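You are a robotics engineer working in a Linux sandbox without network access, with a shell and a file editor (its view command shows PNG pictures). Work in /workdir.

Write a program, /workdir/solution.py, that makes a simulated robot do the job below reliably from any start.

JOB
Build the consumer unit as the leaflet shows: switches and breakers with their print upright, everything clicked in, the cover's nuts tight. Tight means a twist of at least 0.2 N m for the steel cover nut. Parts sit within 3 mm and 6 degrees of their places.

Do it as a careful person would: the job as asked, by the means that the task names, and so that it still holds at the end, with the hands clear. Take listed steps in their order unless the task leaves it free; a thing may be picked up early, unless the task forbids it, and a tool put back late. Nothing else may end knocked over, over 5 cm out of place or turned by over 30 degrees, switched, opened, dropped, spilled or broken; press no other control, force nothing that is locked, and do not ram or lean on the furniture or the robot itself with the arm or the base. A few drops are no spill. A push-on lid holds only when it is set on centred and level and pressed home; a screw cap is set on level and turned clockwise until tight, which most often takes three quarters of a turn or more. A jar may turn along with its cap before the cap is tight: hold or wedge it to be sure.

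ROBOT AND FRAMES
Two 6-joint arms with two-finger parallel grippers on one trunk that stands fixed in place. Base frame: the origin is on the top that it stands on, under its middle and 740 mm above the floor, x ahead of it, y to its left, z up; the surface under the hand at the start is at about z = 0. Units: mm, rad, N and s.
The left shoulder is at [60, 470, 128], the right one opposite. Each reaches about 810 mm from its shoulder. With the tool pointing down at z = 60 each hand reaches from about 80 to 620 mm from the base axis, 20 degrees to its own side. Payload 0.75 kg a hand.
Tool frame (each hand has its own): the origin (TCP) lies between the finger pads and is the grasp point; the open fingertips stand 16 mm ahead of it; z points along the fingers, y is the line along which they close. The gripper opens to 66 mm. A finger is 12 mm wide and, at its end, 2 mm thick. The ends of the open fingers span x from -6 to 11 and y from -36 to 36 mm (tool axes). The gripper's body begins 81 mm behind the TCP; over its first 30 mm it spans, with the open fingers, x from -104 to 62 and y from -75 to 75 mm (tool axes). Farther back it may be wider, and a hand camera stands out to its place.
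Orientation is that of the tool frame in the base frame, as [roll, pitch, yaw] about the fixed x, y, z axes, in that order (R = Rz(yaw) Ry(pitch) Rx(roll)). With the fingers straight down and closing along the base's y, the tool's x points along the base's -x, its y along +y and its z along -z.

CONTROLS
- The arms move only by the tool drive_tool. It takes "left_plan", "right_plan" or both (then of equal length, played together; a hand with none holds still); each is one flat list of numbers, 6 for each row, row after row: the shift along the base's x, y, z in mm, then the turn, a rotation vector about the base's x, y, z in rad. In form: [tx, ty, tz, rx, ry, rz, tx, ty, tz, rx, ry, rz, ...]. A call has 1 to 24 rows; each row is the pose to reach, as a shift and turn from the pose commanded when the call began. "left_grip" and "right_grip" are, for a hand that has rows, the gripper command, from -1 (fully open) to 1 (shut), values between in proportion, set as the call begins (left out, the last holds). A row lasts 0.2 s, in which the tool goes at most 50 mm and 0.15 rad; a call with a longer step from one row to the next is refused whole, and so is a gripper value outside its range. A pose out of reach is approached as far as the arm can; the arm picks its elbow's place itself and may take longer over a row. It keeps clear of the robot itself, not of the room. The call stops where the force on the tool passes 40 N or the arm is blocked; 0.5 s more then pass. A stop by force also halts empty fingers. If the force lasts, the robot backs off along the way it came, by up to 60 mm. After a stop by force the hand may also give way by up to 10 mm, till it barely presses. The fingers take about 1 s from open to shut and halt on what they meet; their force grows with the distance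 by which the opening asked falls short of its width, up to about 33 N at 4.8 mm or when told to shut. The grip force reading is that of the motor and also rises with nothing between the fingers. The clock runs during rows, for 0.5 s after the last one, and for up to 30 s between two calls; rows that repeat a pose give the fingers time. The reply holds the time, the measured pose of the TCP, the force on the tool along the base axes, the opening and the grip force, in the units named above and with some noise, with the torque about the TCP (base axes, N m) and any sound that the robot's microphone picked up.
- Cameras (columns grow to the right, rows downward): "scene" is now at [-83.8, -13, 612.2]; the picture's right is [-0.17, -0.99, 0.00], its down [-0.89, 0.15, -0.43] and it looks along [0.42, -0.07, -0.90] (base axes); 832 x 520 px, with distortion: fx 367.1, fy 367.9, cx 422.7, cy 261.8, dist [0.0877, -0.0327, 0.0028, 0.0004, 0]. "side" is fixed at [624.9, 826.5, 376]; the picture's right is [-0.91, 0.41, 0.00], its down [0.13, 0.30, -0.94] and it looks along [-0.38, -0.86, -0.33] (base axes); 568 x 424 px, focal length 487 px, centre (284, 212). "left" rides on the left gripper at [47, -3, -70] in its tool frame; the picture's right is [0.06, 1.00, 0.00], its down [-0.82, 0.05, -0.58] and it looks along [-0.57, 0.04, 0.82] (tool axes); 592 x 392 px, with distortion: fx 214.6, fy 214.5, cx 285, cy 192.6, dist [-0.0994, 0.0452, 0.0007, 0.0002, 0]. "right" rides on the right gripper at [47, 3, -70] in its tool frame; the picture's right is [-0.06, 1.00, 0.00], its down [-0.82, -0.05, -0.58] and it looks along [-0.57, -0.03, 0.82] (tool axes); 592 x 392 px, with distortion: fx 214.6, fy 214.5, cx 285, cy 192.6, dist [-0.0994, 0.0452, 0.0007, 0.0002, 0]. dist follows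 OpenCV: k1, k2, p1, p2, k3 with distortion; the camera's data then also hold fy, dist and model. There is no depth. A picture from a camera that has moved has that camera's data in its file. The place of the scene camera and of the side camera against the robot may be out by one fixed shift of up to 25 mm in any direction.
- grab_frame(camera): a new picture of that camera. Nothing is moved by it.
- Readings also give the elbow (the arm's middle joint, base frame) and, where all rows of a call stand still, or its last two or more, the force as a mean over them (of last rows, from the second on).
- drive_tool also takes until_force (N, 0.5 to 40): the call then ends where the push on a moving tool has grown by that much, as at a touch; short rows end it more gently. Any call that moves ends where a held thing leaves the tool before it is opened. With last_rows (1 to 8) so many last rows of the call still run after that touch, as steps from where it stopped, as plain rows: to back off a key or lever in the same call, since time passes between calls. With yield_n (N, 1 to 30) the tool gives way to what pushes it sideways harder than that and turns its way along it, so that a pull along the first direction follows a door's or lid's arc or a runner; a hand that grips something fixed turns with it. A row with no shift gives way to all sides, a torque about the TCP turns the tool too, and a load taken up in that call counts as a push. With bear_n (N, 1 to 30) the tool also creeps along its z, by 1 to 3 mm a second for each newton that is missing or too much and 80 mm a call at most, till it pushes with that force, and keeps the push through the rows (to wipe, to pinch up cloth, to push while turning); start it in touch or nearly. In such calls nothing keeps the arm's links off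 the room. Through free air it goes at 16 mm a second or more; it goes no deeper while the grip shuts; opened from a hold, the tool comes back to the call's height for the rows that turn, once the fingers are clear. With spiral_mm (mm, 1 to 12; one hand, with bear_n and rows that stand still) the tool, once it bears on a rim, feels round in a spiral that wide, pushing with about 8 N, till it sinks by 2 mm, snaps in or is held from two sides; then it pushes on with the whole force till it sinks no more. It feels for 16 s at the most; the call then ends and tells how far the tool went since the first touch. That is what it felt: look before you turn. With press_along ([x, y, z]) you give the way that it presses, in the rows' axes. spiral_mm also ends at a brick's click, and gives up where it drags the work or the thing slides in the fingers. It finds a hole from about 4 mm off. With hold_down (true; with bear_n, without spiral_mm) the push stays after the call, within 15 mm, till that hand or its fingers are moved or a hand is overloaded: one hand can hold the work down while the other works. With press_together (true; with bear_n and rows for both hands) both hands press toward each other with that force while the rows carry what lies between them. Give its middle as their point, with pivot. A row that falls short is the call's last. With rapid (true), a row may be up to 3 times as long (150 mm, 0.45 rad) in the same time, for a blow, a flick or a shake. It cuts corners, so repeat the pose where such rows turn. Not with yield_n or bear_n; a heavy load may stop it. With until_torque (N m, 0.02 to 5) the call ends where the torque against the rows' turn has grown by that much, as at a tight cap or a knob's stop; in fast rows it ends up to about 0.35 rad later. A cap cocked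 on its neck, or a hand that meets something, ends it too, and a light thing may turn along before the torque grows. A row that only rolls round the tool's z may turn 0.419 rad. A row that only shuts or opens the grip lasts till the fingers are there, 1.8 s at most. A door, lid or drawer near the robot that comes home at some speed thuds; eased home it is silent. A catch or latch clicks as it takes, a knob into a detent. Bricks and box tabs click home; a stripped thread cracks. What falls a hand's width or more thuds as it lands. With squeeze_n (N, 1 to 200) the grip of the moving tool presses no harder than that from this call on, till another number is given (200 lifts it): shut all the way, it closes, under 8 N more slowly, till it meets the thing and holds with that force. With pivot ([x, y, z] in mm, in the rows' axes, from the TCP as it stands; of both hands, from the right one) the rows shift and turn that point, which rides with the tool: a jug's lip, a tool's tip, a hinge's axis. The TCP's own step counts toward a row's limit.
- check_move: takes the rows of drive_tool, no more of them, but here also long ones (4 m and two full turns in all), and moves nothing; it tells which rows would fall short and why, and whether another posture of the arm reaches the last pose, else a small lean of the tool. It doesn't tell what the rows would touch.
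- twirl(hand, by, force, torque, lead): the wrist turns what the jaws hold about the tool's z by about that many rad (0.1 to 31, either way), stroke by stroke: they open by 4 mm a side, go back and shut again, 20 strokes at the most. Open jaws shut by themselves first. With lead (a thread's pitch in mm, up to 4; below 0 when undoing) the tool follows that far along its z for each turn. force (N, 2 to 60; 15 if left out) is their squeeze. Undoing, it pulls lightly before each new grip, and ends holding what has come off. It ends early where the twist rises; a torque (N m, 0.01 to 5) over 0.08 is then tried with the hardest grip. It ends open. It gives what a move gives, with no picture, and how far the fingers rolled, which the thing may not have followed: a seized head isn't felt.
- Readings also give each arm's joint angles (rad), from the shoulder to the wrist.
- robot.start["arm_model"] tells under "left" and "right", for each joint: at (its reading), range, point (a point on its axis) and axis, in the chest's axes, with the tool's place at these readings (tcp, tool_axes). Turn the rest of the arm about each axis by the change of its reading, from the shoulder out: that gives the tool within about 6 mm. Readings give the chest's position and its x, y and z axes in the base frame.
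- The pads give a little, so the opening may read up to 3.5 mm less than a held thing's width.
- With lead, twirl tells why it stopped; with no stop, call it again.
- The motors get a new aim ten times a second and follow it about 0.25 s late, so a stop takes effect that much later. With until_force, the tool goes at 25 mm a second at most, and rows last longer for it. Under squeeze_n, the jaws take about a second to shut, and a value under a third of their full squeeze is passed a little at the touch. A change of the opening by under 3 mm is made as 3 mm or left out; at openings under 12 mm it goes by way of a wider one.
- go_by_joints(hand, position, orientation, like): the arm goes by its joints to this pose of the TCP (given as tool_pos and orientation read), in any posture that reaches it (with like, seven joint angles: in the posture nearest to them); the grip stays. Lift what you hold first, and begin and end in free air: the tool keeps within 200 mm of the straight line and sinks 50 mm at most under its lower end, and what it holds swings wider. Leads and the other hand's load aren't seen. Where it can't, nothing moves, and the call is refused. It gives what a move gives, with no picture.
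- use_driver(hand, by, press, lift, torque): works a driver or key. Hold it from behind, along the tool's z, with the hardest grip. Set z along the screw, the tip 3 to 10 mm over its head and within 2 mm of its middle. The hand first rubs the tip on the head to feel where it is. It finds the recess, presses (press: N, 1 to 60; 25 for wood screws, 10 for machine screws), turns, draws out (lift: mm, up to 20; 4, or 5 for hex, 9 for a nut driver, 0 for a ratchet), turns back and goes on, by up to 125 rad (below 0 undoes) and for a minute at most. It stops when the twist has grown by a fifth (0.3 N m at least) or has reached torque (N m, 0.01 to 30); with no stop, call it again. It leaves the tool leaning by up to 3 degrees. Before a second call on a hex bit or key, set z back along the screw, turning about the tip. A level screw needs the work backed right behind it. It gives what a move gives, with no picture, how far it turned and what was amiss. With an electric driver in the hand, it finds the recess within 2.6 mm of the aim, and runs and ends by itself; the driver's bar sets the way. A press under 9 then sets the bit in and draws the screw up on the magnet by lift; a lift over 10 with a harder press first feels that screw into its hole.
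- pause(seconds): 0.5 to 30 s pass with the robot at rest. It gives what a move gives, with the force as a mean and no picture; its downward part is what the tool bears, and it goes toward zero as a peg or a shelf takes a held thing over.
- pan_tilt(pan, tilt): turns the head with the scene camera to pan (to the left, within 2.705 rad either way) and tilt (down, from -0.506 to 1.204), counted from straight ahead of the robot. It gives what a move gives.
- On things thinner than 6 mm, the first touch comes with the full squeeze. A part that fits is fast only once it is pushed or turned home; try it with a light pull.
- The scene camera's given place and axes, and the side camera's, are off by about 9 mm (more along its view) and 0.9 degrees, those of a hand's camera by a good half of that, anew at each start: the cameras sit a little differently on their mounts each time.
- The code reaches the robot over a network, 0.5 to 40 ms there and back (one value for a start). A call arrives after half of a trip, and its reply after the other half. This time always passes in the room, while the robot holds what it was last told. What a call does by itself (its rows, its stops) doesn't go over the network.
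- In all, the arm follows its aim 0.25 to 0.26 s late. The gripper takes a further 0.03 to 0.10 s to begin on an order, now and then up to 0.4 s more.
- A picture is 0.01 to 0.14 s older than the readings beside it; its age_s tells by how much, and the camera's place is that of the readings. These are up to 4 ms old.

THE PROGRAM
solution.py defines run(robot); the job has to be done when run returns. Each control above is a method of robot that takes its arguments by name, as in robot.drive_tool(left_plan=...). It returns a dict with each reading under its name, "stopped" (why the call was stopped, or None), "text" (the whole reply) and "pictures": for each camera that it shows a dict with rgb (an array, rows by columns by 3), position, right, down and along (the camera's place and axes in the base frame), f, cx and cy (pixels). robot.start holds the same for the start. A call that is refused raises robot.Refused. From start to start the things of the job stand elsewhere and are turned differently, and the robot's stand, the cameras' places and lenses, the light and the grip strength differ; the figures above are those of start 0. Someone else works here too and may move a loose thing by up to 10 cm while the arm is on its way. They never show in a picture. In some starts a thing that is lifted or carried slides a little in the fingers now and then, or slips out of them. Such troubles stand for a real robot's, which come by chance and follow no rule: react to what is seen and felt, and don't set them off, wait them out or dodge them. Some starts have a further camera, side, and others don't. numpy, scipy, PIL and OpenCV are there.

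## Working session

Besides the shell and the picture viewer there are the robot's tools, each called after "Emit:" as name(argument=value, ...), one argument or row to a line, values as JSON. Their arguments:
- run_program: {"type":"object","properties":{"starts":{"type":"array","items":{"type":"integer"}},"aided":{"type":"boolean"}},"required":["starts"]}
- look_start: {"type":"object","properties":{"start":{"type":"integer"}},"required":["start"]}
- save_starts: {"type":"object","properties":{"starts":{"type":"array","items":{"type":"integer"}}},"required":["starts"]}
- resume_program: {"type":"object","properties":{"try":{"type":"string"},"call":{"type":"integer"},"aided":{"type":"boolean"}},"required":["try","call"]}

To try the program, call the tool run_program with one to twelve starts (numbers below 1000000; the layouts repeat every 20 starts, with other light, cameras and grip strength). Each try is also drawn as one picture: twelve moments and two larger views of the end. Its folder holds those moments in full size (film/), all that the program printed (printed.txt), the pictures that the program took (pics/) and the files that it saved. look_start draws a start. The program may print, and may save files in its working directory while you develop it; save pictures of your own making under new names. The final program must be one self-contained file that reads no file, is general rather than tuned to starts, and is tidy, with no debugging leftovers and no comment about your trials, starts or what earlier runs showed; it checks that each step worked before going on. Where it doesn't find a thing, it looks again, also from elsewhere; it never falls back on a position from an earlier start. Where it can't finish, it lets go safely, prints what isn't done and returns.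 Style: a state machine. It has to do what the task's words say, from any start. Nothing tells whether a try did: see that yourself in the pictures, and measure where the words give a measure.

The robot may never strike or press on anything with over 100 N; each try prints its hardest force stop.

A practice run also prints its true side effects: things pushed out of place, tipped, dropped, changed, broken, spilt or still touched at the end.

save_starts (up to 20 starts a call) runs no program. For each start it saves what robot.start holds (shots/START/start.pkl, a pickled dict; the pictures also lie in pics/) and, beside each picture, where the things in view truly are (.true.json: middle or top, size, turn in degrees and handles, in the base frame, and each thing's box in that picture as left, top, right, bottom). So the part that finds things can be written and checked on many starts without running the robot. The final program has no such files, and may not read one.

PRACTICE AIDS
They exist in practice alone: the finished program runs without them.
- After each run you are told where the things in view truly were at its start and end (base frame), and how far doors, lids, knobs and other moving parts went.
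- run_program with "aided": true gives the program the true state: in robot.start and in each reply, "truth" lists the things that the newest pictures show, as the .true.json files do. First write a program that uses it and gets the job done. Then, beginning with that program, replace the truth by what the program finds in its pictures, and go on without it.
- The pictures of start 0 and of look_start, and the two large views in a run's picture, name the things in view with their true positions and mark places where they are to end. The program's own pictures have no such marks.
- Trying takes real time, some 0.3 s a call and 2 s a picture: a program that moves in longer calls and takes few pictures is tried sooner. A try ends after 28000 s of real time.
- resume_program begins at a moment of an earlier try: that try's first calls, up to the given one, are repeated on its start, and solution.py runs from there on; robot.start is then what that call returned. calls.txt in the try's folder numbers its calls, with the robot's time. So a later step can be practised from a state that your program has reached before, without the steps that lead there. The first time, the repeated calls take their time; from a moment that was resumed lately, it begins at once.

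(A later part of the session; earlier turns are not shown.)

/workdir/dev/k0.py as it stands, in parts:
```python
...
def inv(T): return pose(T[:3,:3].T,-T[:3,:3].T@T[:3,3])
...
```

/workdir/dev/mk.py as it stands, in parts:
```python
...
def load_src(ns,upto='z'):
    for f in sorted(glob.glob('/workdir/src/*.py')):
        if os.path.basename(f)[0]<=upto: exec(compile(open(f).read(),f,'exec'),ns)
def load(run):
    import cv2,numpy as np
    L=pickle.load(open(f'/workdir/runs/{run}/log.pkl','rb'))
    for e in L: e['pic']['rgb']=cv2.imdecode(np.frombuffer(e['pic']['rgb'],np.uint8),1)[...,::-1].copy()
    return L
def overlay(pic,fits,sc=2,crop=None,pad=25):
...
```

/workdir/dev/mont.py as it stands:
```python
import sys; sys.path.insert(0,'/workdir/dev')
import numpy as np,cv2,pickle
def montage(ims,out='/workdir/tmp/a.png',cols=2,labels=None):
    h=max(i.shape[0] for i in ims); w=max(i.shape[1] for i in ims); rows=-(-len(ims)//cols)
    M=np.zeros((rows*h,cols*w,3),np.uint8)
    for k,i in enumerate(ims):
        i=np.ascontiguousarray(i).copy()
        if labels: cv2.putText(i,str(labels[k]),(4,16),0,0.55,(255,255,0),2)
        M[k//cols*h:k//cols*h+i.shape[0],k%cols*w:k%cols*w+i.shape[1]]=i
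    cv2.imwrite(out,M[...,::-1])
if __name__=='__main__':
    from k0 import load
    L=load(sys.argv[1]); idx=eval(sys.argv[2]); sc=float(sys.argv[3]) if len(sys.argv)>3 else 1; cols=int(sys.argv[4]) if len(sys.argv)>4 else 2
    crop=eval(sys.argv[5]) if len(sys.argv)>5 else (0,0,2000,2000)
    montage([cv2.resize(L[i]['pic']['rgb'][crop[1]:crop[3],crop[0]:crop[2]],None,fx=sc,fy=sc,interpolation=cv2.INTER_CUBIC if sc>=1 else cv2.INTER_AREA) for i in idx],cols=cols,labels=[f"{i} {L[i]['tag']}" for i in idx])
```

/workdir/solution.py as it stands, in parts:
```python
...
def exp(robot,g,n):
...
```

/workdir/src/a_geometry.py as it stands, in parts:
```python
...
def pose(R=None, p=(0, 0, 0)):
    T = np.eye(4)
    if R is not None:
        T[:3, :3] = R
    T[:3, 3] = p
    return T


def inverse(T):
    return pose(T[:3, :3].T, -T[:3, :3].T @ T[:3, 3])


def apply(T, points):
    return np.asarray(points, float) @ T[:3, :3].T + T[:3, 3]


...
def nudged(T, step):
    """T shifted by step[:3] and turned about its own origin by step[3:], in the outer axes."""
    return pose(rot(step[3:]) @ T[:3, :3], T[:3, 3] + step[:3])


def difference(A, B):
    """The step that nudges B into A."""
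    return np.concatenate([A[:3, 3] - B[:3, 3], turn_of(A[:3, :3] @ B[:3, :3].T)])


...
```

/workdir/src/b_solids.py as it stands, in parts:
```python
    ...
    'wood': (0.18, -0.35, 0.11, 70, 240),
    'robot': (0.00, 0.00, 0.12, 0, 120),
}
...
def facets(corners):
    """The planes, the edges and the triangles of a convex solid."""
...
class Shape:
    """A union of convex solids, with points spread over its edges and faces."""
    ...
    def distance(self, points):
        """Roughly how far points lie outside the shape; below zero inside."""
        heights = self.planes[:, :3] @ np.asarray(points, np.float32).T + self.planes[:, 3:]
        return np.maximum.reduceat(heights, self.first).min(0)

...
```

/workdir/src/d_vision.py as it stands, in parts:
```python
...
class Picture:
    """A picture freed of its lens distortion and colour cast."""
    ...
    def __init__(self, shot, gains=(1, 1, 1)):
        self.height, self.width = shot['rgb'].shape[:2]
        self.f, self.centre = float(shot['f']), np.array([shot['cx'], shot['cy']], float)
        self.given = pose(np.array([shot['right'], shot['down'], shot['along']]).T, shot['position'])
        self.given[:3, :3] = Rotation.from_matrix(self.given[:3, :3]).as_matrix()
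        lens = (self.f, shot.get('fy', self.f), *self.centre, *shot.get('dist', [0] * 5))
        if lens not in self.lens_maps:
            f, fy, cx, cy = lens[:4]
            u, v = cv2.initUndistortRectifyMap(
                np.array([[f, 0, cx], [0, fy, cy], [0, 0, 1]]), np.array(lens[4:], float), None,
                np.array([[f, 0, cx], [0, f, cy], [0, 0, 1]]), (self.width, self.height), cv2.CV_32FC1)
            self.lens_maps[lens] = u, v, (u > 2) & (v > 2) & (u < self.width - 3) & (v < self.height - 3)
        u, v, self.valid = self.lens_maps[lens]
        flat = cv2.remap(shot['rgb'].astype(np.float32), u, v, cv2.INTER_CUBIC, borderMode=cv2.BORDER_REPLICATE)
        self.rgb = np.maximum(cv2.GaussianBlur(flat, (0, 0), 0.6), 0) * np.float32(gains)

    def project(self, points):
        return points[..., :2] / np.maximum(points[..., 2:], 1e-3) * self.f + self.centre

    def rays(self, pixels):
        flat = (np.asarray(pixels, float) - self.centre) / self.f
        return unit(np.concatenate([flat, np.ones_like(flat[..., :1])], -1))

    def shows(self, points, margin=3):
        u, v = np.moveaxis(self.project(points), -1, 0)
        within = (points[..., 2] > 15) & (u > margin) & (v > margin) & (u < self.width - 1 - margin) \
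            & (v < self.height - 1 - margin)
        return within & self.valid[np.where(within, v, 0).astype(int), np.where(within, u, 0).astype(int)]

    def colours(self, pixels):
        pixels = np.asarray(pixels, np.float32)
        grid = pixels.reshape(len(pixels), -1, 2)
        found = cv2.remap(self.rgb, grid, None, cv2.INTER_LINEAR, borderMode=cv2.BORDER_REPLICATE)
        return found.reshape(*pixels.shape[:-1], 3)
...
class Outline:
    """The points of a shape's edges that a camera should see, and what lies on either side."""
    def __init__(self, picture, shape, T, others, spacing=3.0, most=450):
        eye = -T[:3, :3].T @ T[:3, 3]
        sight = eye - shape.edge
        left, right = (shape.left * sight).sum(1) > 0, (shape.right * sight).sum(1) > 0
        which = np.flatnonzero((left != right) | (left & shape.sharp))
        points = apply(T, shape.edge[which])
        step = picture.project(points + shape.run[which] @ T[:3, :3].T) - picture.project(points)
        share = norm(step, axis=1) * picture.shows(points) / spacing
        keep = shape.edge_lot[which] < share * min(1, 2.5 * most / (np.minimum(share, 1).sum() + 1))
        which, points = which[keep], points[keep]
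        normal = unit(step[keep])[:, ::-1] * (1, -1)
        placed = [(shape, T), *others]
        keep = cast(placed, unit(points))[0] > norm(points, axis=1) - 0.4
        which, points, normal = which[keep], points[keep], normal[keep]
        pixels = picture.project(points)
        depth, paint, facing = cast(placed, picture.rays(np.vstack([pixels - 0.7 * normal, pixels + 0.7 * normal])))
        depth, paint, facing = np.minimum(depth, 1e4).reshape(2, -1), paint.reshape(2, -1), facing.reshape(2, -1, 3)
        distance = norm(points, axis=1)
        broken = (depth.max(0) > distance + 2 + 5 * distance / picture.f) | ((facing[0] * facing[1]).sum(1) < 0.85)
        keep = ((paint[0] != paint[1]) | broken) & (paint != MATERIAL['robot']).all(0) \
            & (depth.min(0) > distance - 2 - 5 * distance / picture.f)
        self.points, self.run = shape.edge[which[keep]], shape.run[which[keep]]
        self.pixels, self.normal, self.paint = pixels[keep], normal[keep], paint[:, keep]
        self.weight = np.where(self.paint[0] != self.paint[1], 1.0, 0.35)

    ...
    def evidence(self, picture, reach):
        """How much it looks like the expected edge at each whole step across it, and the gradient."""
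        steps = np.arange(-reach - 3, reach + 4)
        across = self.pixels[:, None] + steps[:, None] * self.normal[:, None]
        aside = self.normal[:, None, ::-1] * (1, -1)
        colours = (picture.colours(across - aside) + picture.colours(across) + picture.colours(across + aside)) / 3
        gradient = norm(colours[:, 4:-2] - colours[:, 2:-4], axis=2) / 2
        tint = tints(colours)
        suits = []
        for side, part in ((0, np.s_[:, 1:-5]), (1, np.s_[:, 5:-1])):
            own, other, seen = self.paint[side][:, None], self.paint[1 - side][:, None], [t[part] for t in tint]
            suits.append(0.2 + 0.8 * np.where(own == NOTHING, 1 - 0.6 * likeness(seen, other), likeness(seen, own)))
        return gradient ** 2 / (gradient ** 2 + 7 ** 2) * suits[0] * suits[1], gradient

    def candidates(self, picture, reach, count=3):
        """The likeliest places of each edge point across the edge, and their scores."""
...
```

View /workdir/tmp/a.png

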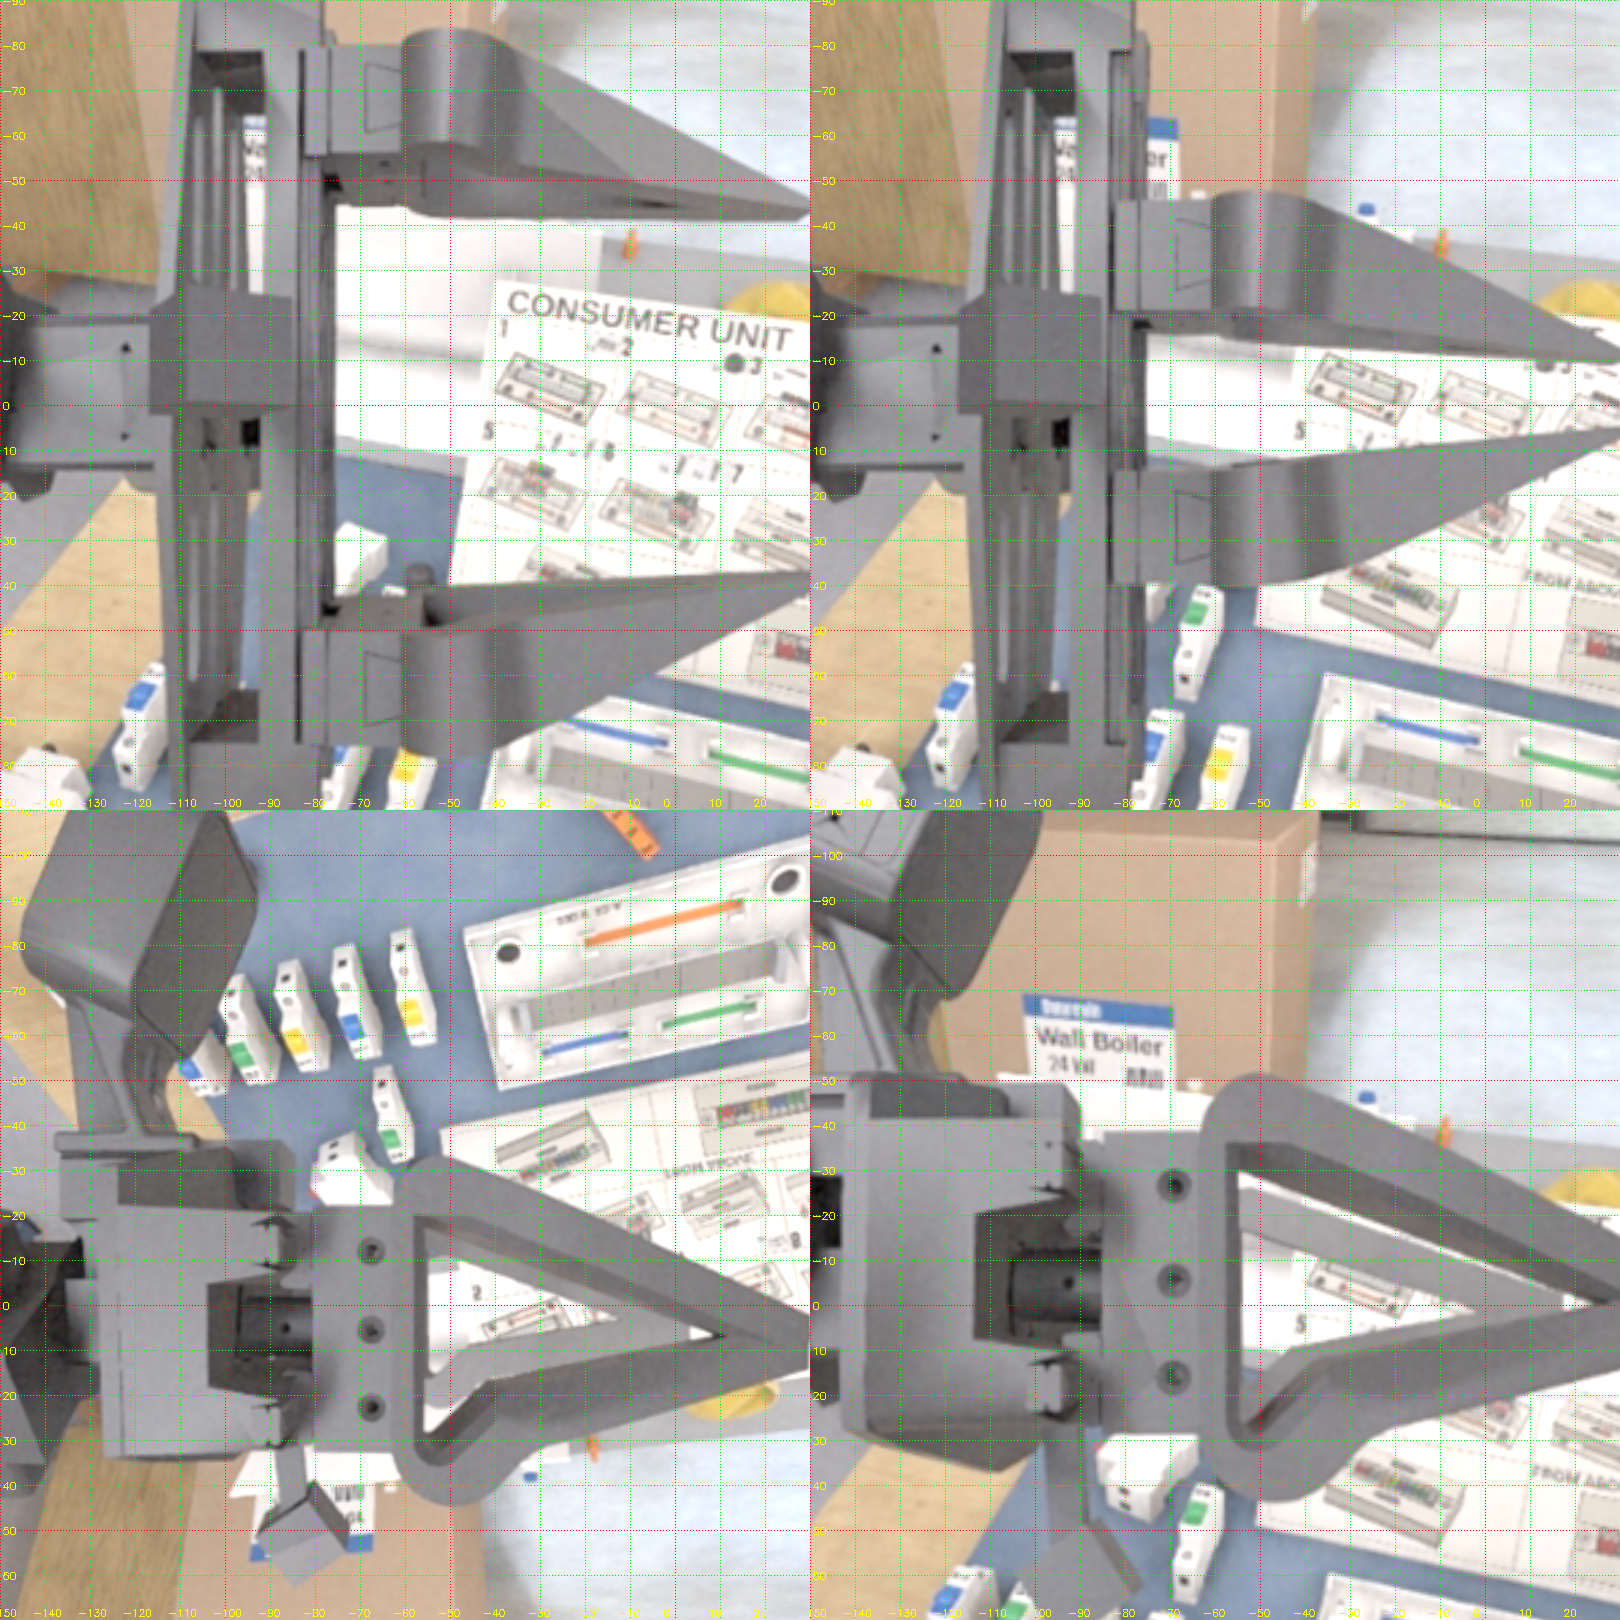

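```bash
cd /workdir
python3 - <<'E'
import re
s=open('/workdir/src/d_vision.py').read()
s=s.replace("""        keep = ((paint[0] != paint[1]) | broken) & (paint != MATERIAL['robot']).all(0) \\
            & (depth.min(0) > distance - 2 - 5 * distance / picture.f)
""","""        keep = ((paint[0] != paint[1]) | broken) & (depth.min(0) > distance - 2 - 5 * distance / picture.f)
""")
s=s.replace("""        self.rgb = np.maximum(cv2.GaussianBlur(flat, (0, 0), 0.6), 0) * np.float32(gains)
""","""        self.rgb = np.maximum(cv2.GaussianBlur(flat, (0, 0), 0.6), 0) * np.float32(gains)

    def blank_out(self, placed, margin):
        \"\"\"Marks the pixels that shapes, placed in the camera's frame, cover as not to be used.\"\"\"
        covered = np.zeros(self.valid.shape, np.uint8)
        for shape, T in placed:
            for corners, _ in shape.solids:
                points = apply(T, corners)
                ahead, behind = points[points[:, 2] >= 5], points[points[:, 2] < 5]
                if len(ahead):
                    cuts = [a + (b - a) * (5 - a[2]) / (b[2] - a[2]) for a in ahead for b in behind]
                    pixels = np.round(self.project(np.vstack([ahead, *cuts])) * 4).astype(np.int32)
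                    cv2.fillConvexPoly(covered, cv2.convexHull(pixels), 1, cv2.LINE_8, 2)
        self.valid = self.valid & ~cv2.dilate(covered, np.ones((2 * margin + 1,) * 2, np.uint8)).astype(bool)

    def usable(self, pixels):
        u, v = np.moveaxis(np.round(np.clip(pixels, 0, (self.width - 1, self.height - 1))).astype(int), -1, 0)
        return self.valid[v, u]
""")
s=s.replace("""    def shows(self, points, margin=3):
        u, v = np.moveaxis(self.project(points), -1, 0)
        within = (points[..., 2] > 15) & (u > margin) & (v > margin) & (u < self.width - 1 - margin) \\
            & (v < self.height - 1 - margin)
        return within & self.valid[np.where(within, v, 0).astype(int), np.where(within, u, 0).astype(int)]
""","""    def shows(self, points):
        return (points[..., 2] > 15) & self.usable(self.project(points))
""")
s=s.replace("""            self.lens_maps[lens] = u, v, (u > 2) & (v > 2) & (u < self.width - 3) & (v < self.height - 3)
""","""            valid = (u > 2) & (v > 2) & (u < self.width - 3) & (v < self.height - 3)
            self.lens_maps[lens] = u, v, np.pad(valid[3:-3, 3:-3], 3)
""")
s=s.replace("""        return gradient ** 2 / (gradient ** 2 + 7 ** 2) * suits[0] * suits[1], gradient
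""","""        return gradient ** 2 / (gradient ** 2 + 7 ** 2) * suits[0] * suits[1] * picture.usable(across[:, 3:-3]), gradient
""")
s=s.replace("""        self.points, self.run = shape.edge[which[keep]], shape.run[which[keep]]
""","""        self.which, self.points = which[keep], shape.edge[which[keep]]
""")
open('/workdir/src/d_vision.py','w').write(s)
E
cat > dev/pf.py <<'E'
"""parametric joint edge fit (exec'd in the src namespace)"""
from mont import montage
def tool_of(e,h): return pose(Rotation.from_euler('xyz',e['read'][h+'_orientation']).as_matrix(),e['read'][h+'_tool_pos'])
def indexed(solids,pitch):
    S=Shape(solids,pitch); rows=[]; o=0
    for c,_ in solids:
        for (a,b),_,_ in facets(c)[1]:
            ia=o+int(np.argmin(norm(c-a,axis=1))); ib=o+int(np.argmin(norm(c-b,axis=1))); n=max(1,round(norm(b-a)/pitch))
            rows+=[(ia,ib,(i+.5)/n) for i in range(n)]
        o+=len(c)
    rows=np.array(rows); A,B,t=rows[:,0].astype(int),rows[:,1].astype(int),rows[:,2:]
    k=S.distance(S.corners[A]*(1-t)+S.corners[B]*t)>-0.05
    if k.sum()!=len(S.edge):
        from scipy.spatial import cKDTree
        k=cKDTree(S.corners[A]*(1-t)+S.corners[B]*t).query(S.edge)[1]
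    S.A,S.B,S.t=A[k],B[k],t[k]; return S
class Res: pass
def pfit(models,p,free,obs,G,Gcov,reaches,psig=2.0,pitch=1.2,most=700,G0=None,quiet=False):
    """models: name->solids(p); obs: (picture, group, [(model name, offset pose)], others); G: group->pose in camera"""
    p=dict(p); p0=dict(p); keys=list(G); G0=G0 or dict(G); n=len(free); N=n+6*len(keys)
    for reach in reaches:
        S={m:indexed(f(p),pitch) for m,f in models.items()}; D={}
        for m,f in models.items():
            D[m]=np.stack([(np.vstack([c for c,_ in f({**p,k:p[k]+.01})])-S[m].corners)/.01 for k in free],-1) if n else np.zeros((len(S[m].corners),3,0))
        items=[]
        for pic,g,placed,others in obs:
            for i,(m,off) in enumerate(placed):
                oth=[(S[a],G[g]@b) for j,(a,b) in enumerate(placed) if j!=i]+list(others)
                o=Outline(pic,S[m],G[g]@off,oth,2.0,most)
                if len(o)<5: continue
                s=S[m]; w=o.which; dP=D[m][s.A[w]]*(1-s.t[w])[...,None]+D[m][s.B[w]]*s.t[w][...,None]
                items.append((pic,g,o,apply(off,o.points),np.einsum('ij,njk->nik',off[:3,:3],dP),*o.candidates(pic,reach)))
        dp=np.zeros(n)
        for width in np.geomspace(reach*.6,max(.7,reach/5),5):
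            H=np.zeros((N,N)); b=np.zeros(N); out=[]
            for pic,g,o,P0,dP,places,scores in items:
                T=G[g]; P=P0+dP@dp; arm=P@T[:3,:3].T; X=arm+T[:3,3]; flat=X[:,:2]/X[:,2:]
                bs=np.column_stack([o.normal,-(o.normal*flat).sum(1)])*(pic.f/X[:,2:])
                off=((flat*pic.f+pic.centre-o.pixels)*o.normal).sum(1); miss=places-off[:,None]
                bel=scores*np.exp(-.5*(miss/width)**2); w=bel/(bel.sum(1,keepdims=True)+.08)*o.weight[:,None]
                J=np.hstack([np.einsum('ni,nik->nk',bs@T[:3,:3],dP),bs,np.cross(arm,bs)]); k=n+6*keys.index(g); ix=np.r_[0:n,k:k+6]
                H[np.ix_(ix,ix)]+=J.T@(J*w.sum(1)[:,None]); b[ix]+=J.T@(w*miss).sum(1)
                f=Res(); f.outline=Res(); f.pose=T; f.pic=pic; f.hits=np.minimum(1,(scores*np.exp(-.5*miss**2)).max(1)/.35); f.outline=type('O',(),dict(points=P,weight=o.weight,__len__=lambda s:len(s.points)))(); f.g=g
                f.rms=((w*miss**2).sum(),w.sum()); out.append(f)
            H[:n,:n]+=np.eye(n)/psig**2; b[:n]+=np.array([p0[k]-p[k] for k in free]).reshape(-1)/psig**2-dp/psig**2
            for i,g in enumerate(keys):
                k=slice(n+6*i,n+6*i+6); I=np.linalg.inv(Gcov[g] if isinstance(Gcov,dict) else Gcov); H[k,k]+=I; b[k]+=I@difference(G0[g],G[g])
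            x=np.linalg.solve(H,b); dp+=x[:n]
            for i,g in enumerate(keys): G[g]=nudged(G[g],x[n+6*i:n+6*i+6])
        for k,d in zip(free,dp): p[k]+=d
        if not quiet: print('reach',reach,'match %.2f'%(sum(f.hits@f.outline.weight for f in out)/sum(f.outline.weight.sum() for f in out)),'rms %.2f'%math.sqrt(sum(f.rms[0] for f in out)/sum(f.rms[1] for f in out)))
    sd=np.sqrt(np.diag(np.linalg.inv(H)))[:n]
    if not quiet: print(', '.join(f'{k}={p[k]:.2f}({s:.2f})' for k,s in zip(free,sd)))
    return p,G,out
def show(out,pics,sc=1.5,cols=2,crop=None,gamma=None):
    ims=[]
    for pic in pics:
        if gamma:
            import copy; q=copy.copy(pic); q.rgb=(np.clip(pic.rgb,0,255)/255)**gamma*255
        else: q=pic
        ims.append(mk.overlay(q,[f for f in out if f.pic is pic],sc,crop))
    montage(ims,cols=cols,labels=[getattr(p,'tag','') for p in pics])
def cov(mm,deg): return np.diag([mm**2]*3+[radians(deg)**2]*3)
E
cat >> dev/pm.py <<'E'
def finger_solids(p,s=1):
    "inner face through the tip at y=0; struts a (+x) and b (-x)"
    def inner(z): return (16-z)*p['slope']/70
    def outer(z): return p['tipt']+(16-z)*p['oslope']/50
    def P(x,z,o): return (x,s*(outer(z) if o else inner(z)),z)
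    zb=-36
    a=[P(p['ax0'],16,0),P(p['ax0o'],16,1),P(p['ax1'],zb,0),P(p['ax1o'],zb,1),P(p['hx'],p['hz'],0),P(p['hx'],p['hzo'],1),P(p['ah1'],zb,0),P(p['ah1o'],zb,1),P(p['hx'],16,0),P(p['hx'],16,1)]
    b=[P(p['bx0'],16,0),P(p['bx0o'],16,1),P(p['bx1'],zb,0),P(p['bx1o'],zb,1),P(p['hx'],p['hz'],0),P(p['hx'],p['hzo'],1),P(p['bh1'],zb,0),P(p['bh1o'],zb,1),P(p['hx'],16,0),P(p['hx'],16,1)]
    return [(np.array(a),'robot'),(np.array(b),'robot')]
FINGER=dict(slope=6,tipt=1.5,oslope=22,ax0=8,ax0o=8,ax1=18,ax1o=18,hx=1.5,hz=-3.5,hzo=-3.5,ah1=8.5,ah1o=8.5,bx0=-3,bx0o=-3,bx1=-21.5,bx1o=-21.5,bh1=-11,bh1o=-11)
E
cat > tmp/ff.py <<'E'
import sys; sys.path.insert(0,'/workdir/dev')
import mk; mk.load_src(globals())
for f in ('pf','pm'): exec(open(f'/workdir/dev/{f}.py').read())
obs=[];G={};pics=[]
for run in ('008_start1','008_start2','008_start3'):
    for e in mk.load(run)[:14]:
        h=e['cam']; w=e['read'][h+'_gripper_width']; pic=Picture(e['pic']); pic.tag=f'{run[-1]} {h} {w}'
        if w<5: continue
        G.setdefault((run,h),inverse(pic.given)@tool_of(e,h)); obs.append((pic,(run,h),[('a',pose(None,(0,w/2,0))),('b',pose(None,(0,-w/2,0)))],[])); pics.append(pic)
M={'a':lambda p:finger_solids(p,1),'b':lambda p:finger_solids(p,-1)}
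G0=dict(G)
p,G,out=pfit(M,FINGER,[],obs,G,cov(5,.5),(24,16,8),G0=G0,pitch=.6)
show(out,[pics[i] for i in (0,4,6,10,24,32)],1.3,2,gamma=.7)
E
python3 tmp/ff.py
```

```text
reach 24 match 0.36 rms 3.86
reach 16 match 0.44 rms 2.48
reach 8 match 0.47 rms 1.32
```

View /workdir/tmp/a.png

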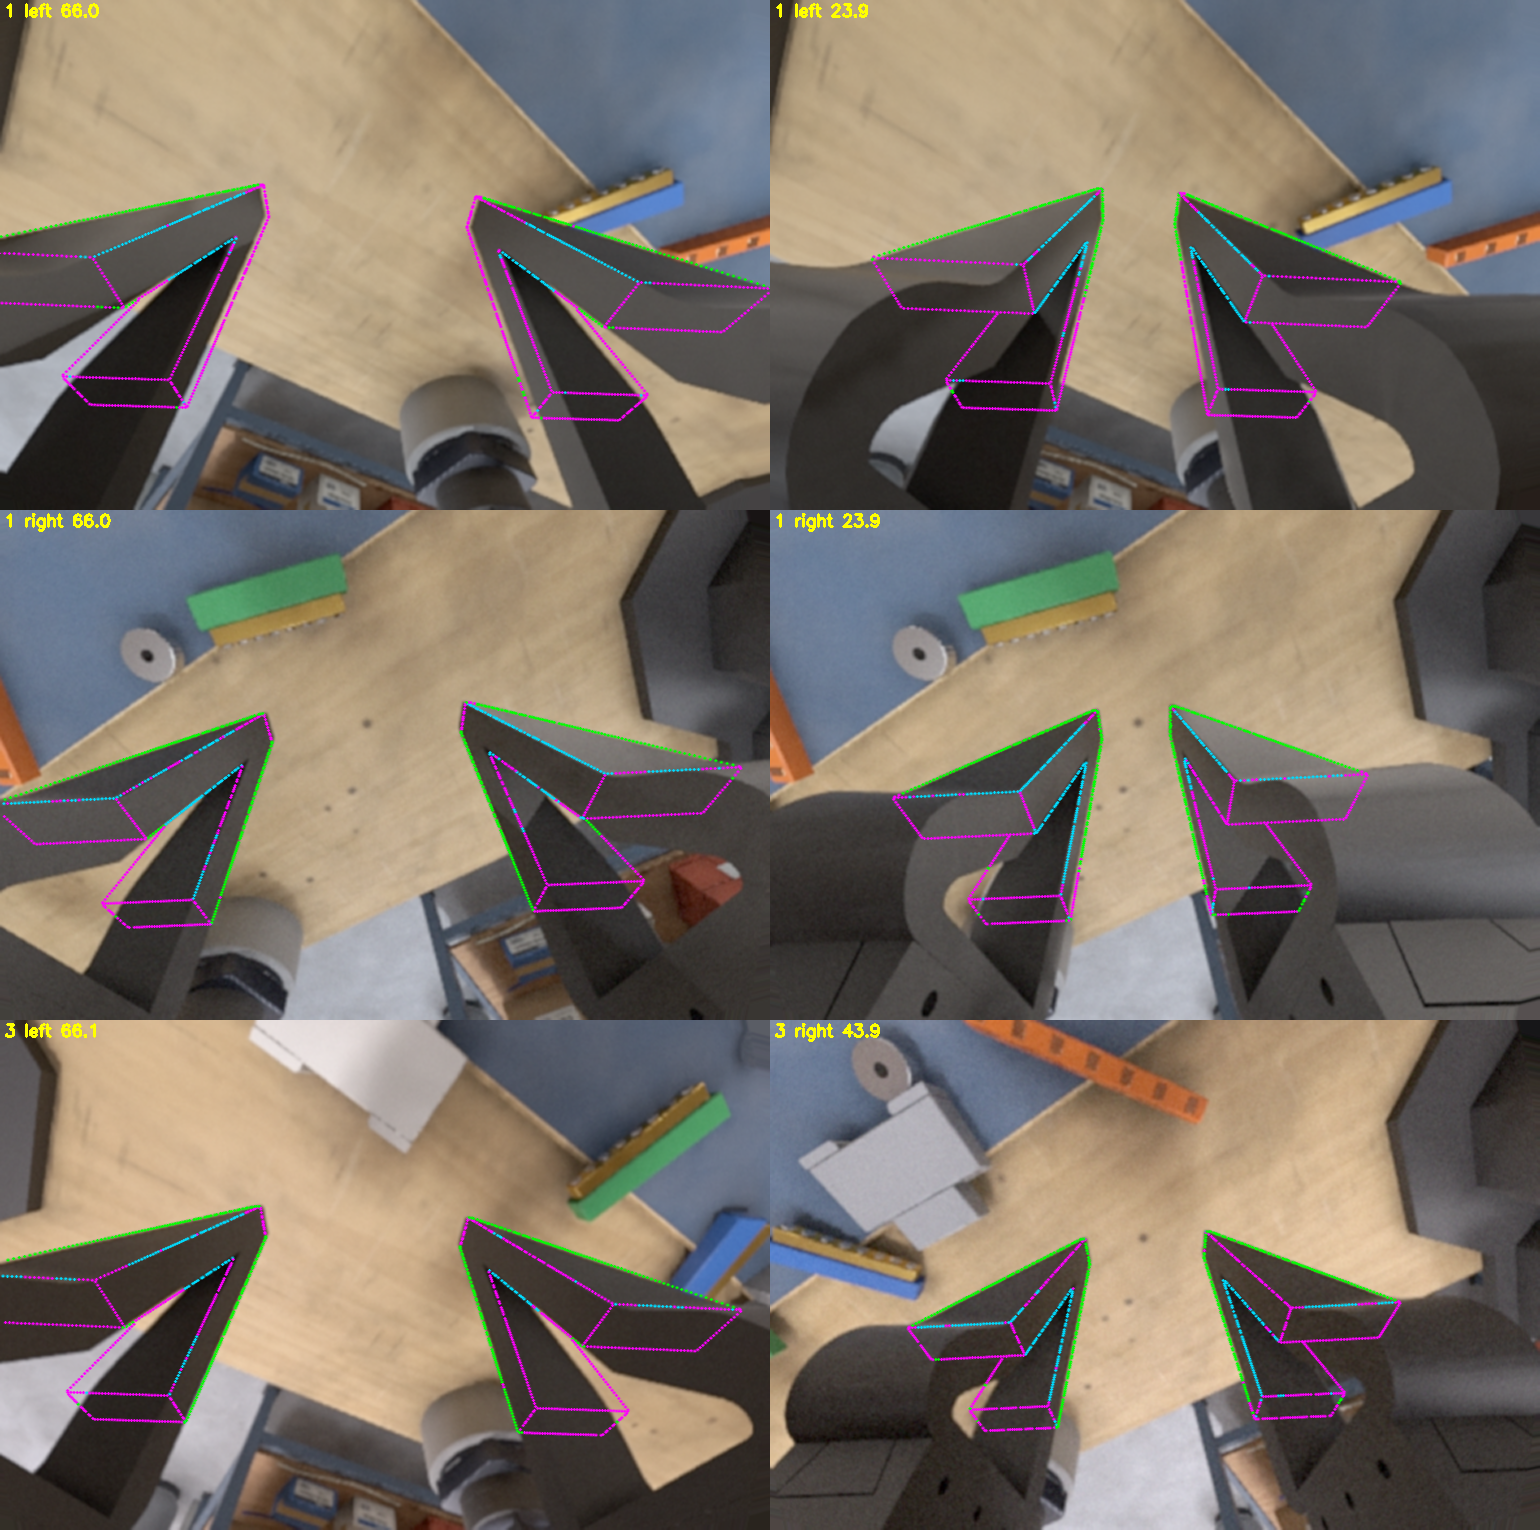

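```bash
cd /workdir; sed -i "s/'robot': (0.00, 0.00, 0.12, 0, 120)/'robot': (0.00, 0.00, 0.12, 0, 135)/" src/b_solids.py
python3 - <<'E'
s=open('/workdir/dev/pf.py').read()
s=s.replace("G0=None,quiet=False):","G0=None,quiet=False,only=None,inner=1.0):").replace("                if len(o)<5: continue\n","""                if len(o)<5: continue
                o.weight=np.where(o.weight<1,o.weight*inner,1.)*(only(o.points) if only else 1)+1e-9
""")
open('/workdir/dev/pf.py','w').write(s)
E
cat > tmp/ff.py <<'E'
import sys; sys.path.insert(0,'/workdir/dev')
import mk; mk.load_src(globals())
for f in ('pf','pm'): exec(open(f'/workdir/dev/{f}.py').read())
obs=[];G={};pics=[]
for run in ('008_start1','008_start2','008_start3'):
    for e in mk.load(run)[:14]:
        h=e['cam']; w=e['read'][h+'_gripper_width']; pic=Picture(e['pic']); pic.tag=f'{run[-1]} {h} {w}'
        if w<5: continue
        G.setdefault((run,h),inverse(pic.given)@tool_of(e,h)); obs.append((pic,(run,h),[('a',pose(None,(0,w/2,0))),('b',pose(None,(0,-w/2,0)))],[])); pics.append(pic)
def tie(p): return {**p,'ax0':2.5+p['tw']/2,'bx0':2.5-p['tw']/2,'ax0o':2.5+p['tw']/2,'bx0o':2.5-p['tw']/2,'ax1o':p['ax1'],'bx1o':p['bx1'],'ah1o':p['ah1'],'bh1o':p['bh1'],'hzo':p['hz']}
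M={'a':lambda p:finger_solids(tie(p),1),'b':lambda p:finger_solids(tie(p),-1)}
G0=dict(G); only=lambda P:P[:,2]>-33
p={**FINGER,'tw':11}
p,G,out=pfit(M,p,[],obs,G,cov(5,.5),(30,20,12),G0=G0,pitch=.6,only=only,inner=0)
p,G,out=pfit(M,p,'slope tipt oslope tw ax1 hx hz ah1 bx1 bh1'.split(),obs,G,cov(5,.5),(10,6,4,3),G0=G0,pitch=.6,only=only,inner=.5)
for g in G: print(g,(inverse(G[g])[:3,3]-inverse(G0[g])[:3,3]).round(1),np.degrees(difference(G[g],G0[g])[3:]).round(2))
show(out,[pics[i] for i in (0,4,6,10,24,32)],1.3,2,gamma=.7)
E
python3 tmp/ff.py
```

```text
reach 30 match 0.61 rms 3.79
reach 20 match 0.74 rms 2.38
reach 12 match 0.80 rms 1.19

reach 10 match 0.88 rms 0.80
reach 6 match 0.90 rms 0.50
reach 4 match 0.89 rms 0.39
reach 3 match 0.89 rms 0.36
slope=7.51(0.03), tipt=1.24(0.09), oslope=20.40(0.13), tw=9.99(0.06), ax1=16.61(0.18), hx=0.10(0.07), hz=-0.55(0.16), ah1=5.91(0.17), bx1=-24.17(0.20), bh1=-14.03(0.19)
('008_start1', 'left') [-9.3 -0.   6. ] [-2.28 -0.2   0.05]
('008_start1', 'right') [-4.2  1.2 -3.4] [-1.99 -0.49 -0.1 ]
('008_start2', 'left') [-6.2 -3.6  4.1] [-1.31 -0.73 -0.45]
('008_start2', 'right') [-0.8 -0.2 -4.3] [-1.92  0.31 -0.39]
('008_start3', 'left') [-6.2  2.4 -0.6] [-1.44  0.31  0.01]
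('008_start3', 'right') [ 5.2 -1.9 -9.2] [-2.24 -0.42 -0.3 ]
```

View /workdir/tmp/a.png

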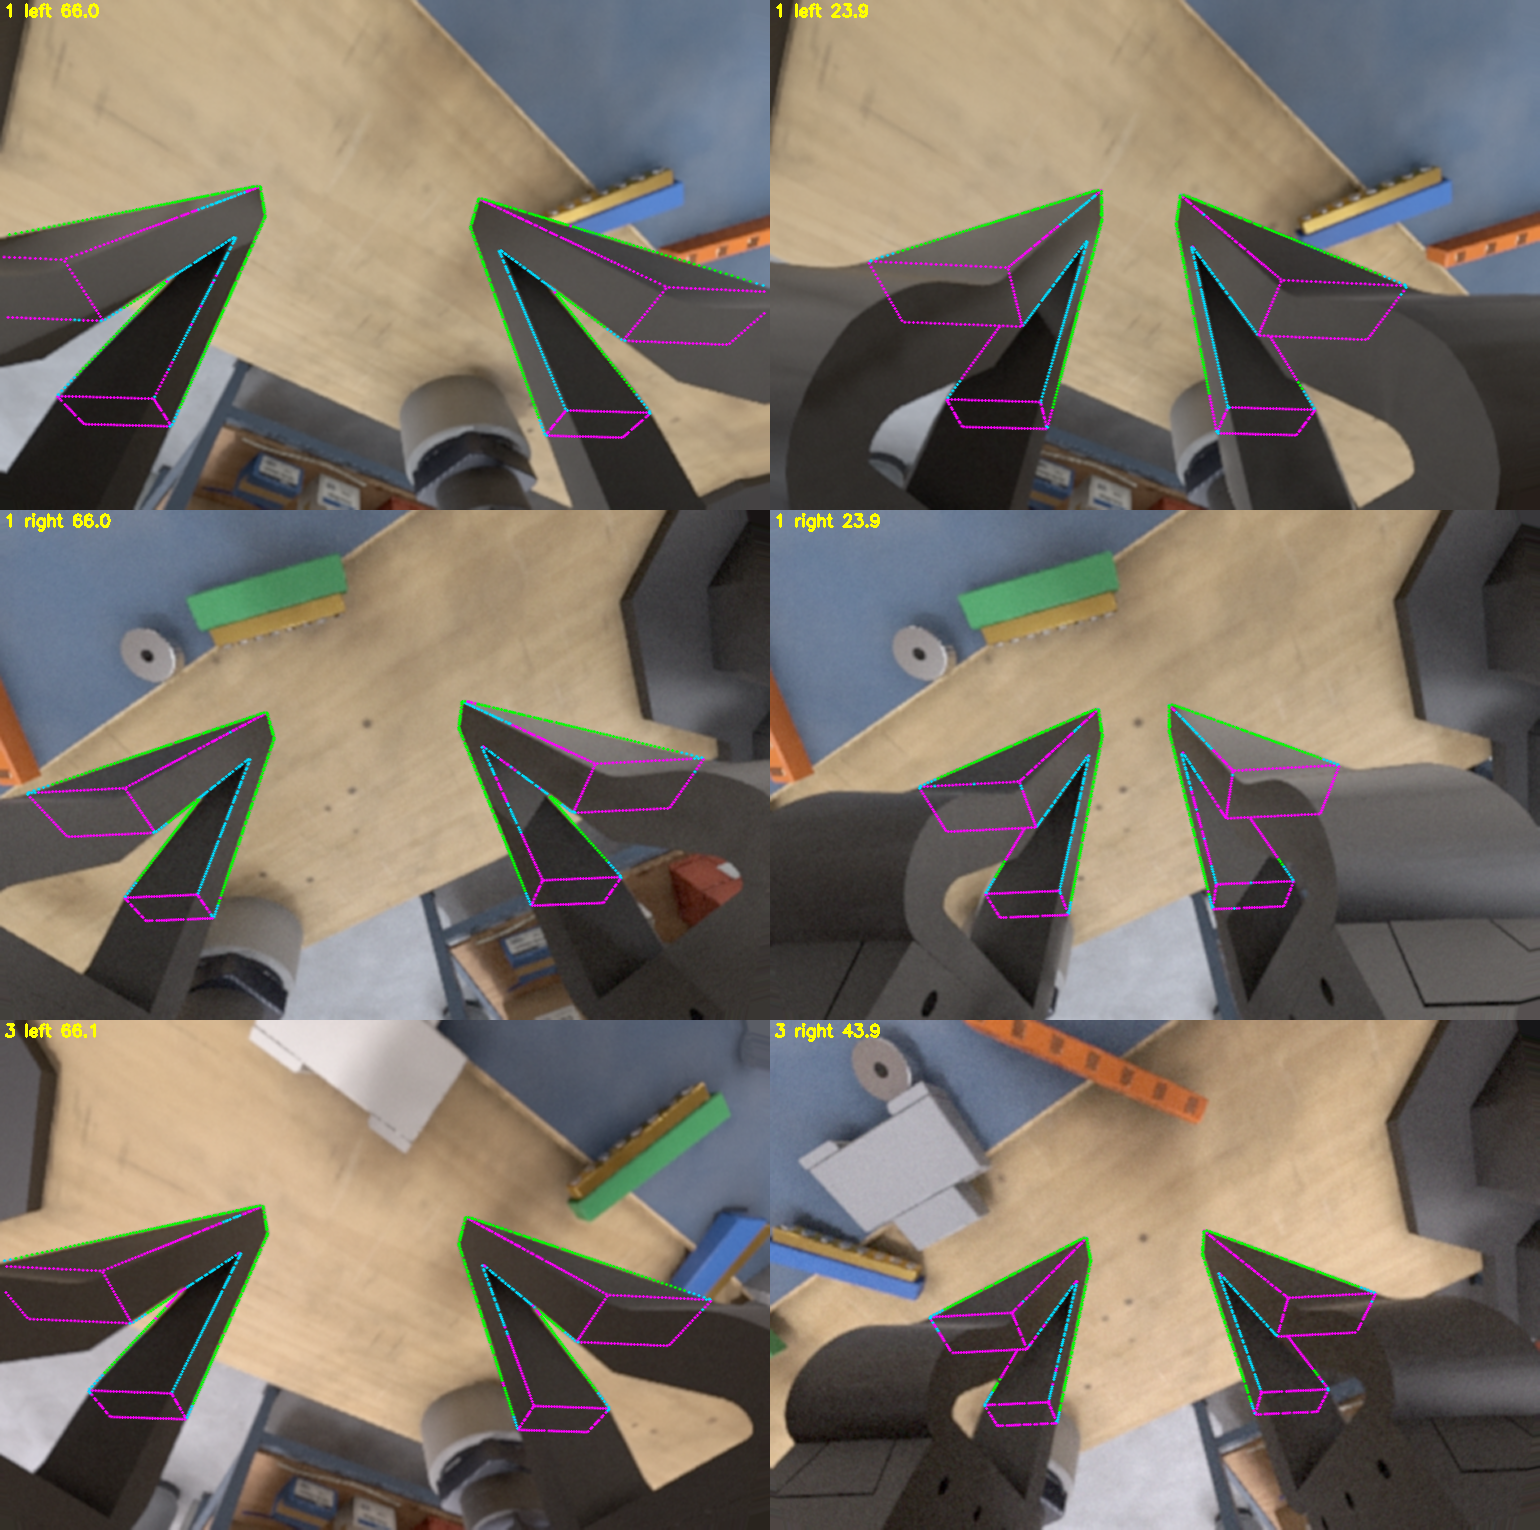

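```bash
cd /workdir; python3 - <<'E'
s=open('/workdir/tmp/ff.py').read()
s=s[:s.index("def tie")]+'''
def fs(p,s):
    zb=-36; t=p['tw']/2; g=p['g']
    a=[(2.5+t,g,16+p['zt']),(2.5+t,g+p['tipt'],16+p['zt']),(p['ax1'],p['ay'],zb),(p['ax1o'],p['ayo'],zb),(p['hx'],g+(p['ay']+p['by'])/2*(16-p['hz'])/52,p['hz']),(p['hx'],p['tipt']+(p['ayo']+p['byo']-2*p['tipt'])/2*(16-p['hz'])/52-.3,p['hz']),(p['ah1'],p['ay'],zb),(p['ah1'],p['ayo'],zb),(p['hx'],g,16),(p['hx'],g+p['tipt'],16)]
    b=[(2.5-t,g,16-p['zt']),(2.5-t,g+p['tipt'],16-p['zt']),(p['bx1'],p['by'],zb),(p['bx1'],p['byo'],zb),a[4],a[5],(p['bh1'],p['by'],zb),(p['bh1'],p['byo'],zb),a[8],a[9]]
    return [(np.array(c)*(1,s,1),'robot') for c in (a,b)]
M={'a':lambda p:fs(p,1),'b':lambda p:fs(p,-1)}
G0=dict(G); only=lambda P:P[:,2]>-31
p=dict(tw=10,g=0,zt=0,tipt=1.3,ax1=18.5,ax1o=18.5,ay=5,ayo=22.5,hx=.7,hz=-.5,ah1=7.7,bx1=-22.4,by=5.3,byo=22.5,bh1=-12.2)
p,G,out=pfit(M,p,[],obs,G,cov(8,.3),(30,20,12),G0=G0,pitch=.6,only=only,inner=0)
p,G,out=pfit(M,p,'tw g tipt ax1 ax1o ay ayo hx hz ah1 bx1 by byo bh1'.split(),obs,G,cov(8,.05),(8,6),G0=G0,pitch=.6,only=only,inner=1)
p,G,out=pfit(M,p,'tw g tipt ax1 ax1o ay ayo hx hz ah1 bx1 by byo bh1'.split(),obs,G,cov(8,.5),(4,3),G0=G0,pitch=.6,only=only,inner=1)
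for g in G: print(g,(inverse(G[g])[:3,3]-inverse(G0[g])[:3,3]).round(1),np.degrees(difference(G[g],G0[g])[3:]).round(2))
show(out,[pics[i] for i in (0,10)],1.3,2,gamma=.7)
'''
open('/workdir/tmp/ff.py','w').write(s)
E
python3 tmp/ff.py
```

```text
reach 30 match 0.65 rms 3.35
reach 20 match 0.85 rms 1.90
reach 12 match 0.92 rms 0.93

reach 8 match 0.91 rms 0.56
reach 6 match 0.91 rms 0.40
tw=10.25(0.06), g=0.10(0.02), tipt=0.86(0.09), ax1=17.35(0.07), ax1o=17.66(0.07), ay=5.30(0.05), ayo=24.54(0.14), hx=0.80(0.04), hz=-1.56(0.14), ah1=7.78(0.08), bx1=-21.32(0.14), by=5.20(0.03), byo=20.82(0.08), bh1=-10.82(0.13)
reach 4 match 0.91 rms 0.29
reach 3 match 0.91 rms 0.28
tw=10.24(0.06), g=0.09(0.02), tipt=0.88(0.09), ax1=16.77(0.17), ax1o=17.08(0.17), ay=5.30(0.05), ayo=24.52(0.15), hx=0.65(0.06), hz=-1.12(0.15), ah1=7.21(0.17), bx1=-21.94(0.21), by=5.22(0.04), byo=20.88(0.09), bh1=-11.36(0.21)
('008_start1', 'left') [-7.6  0.1  6.4] [-1.13 -0.07  0.08]
('008_start1', 'right') [-2.3  0.9 -2.8] [-0.8  -0.73 -0.1 ]
('008_start2', 'left') [-4.4 -3.4  4.6] [-0.1  -0.54 -0.45]
('008_start2', 'right') [ 1.2 -0.4 -3.5] [-0.66  0.11 -0.4 ]
('008_start3', 'left') [-4.3  2.4 -0. ] [-0.26  0.4   0.05]
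('008_start3', 'right') [ 7.5 -2.1 -7.9] [-0.82 -0.6  -0.33]
```

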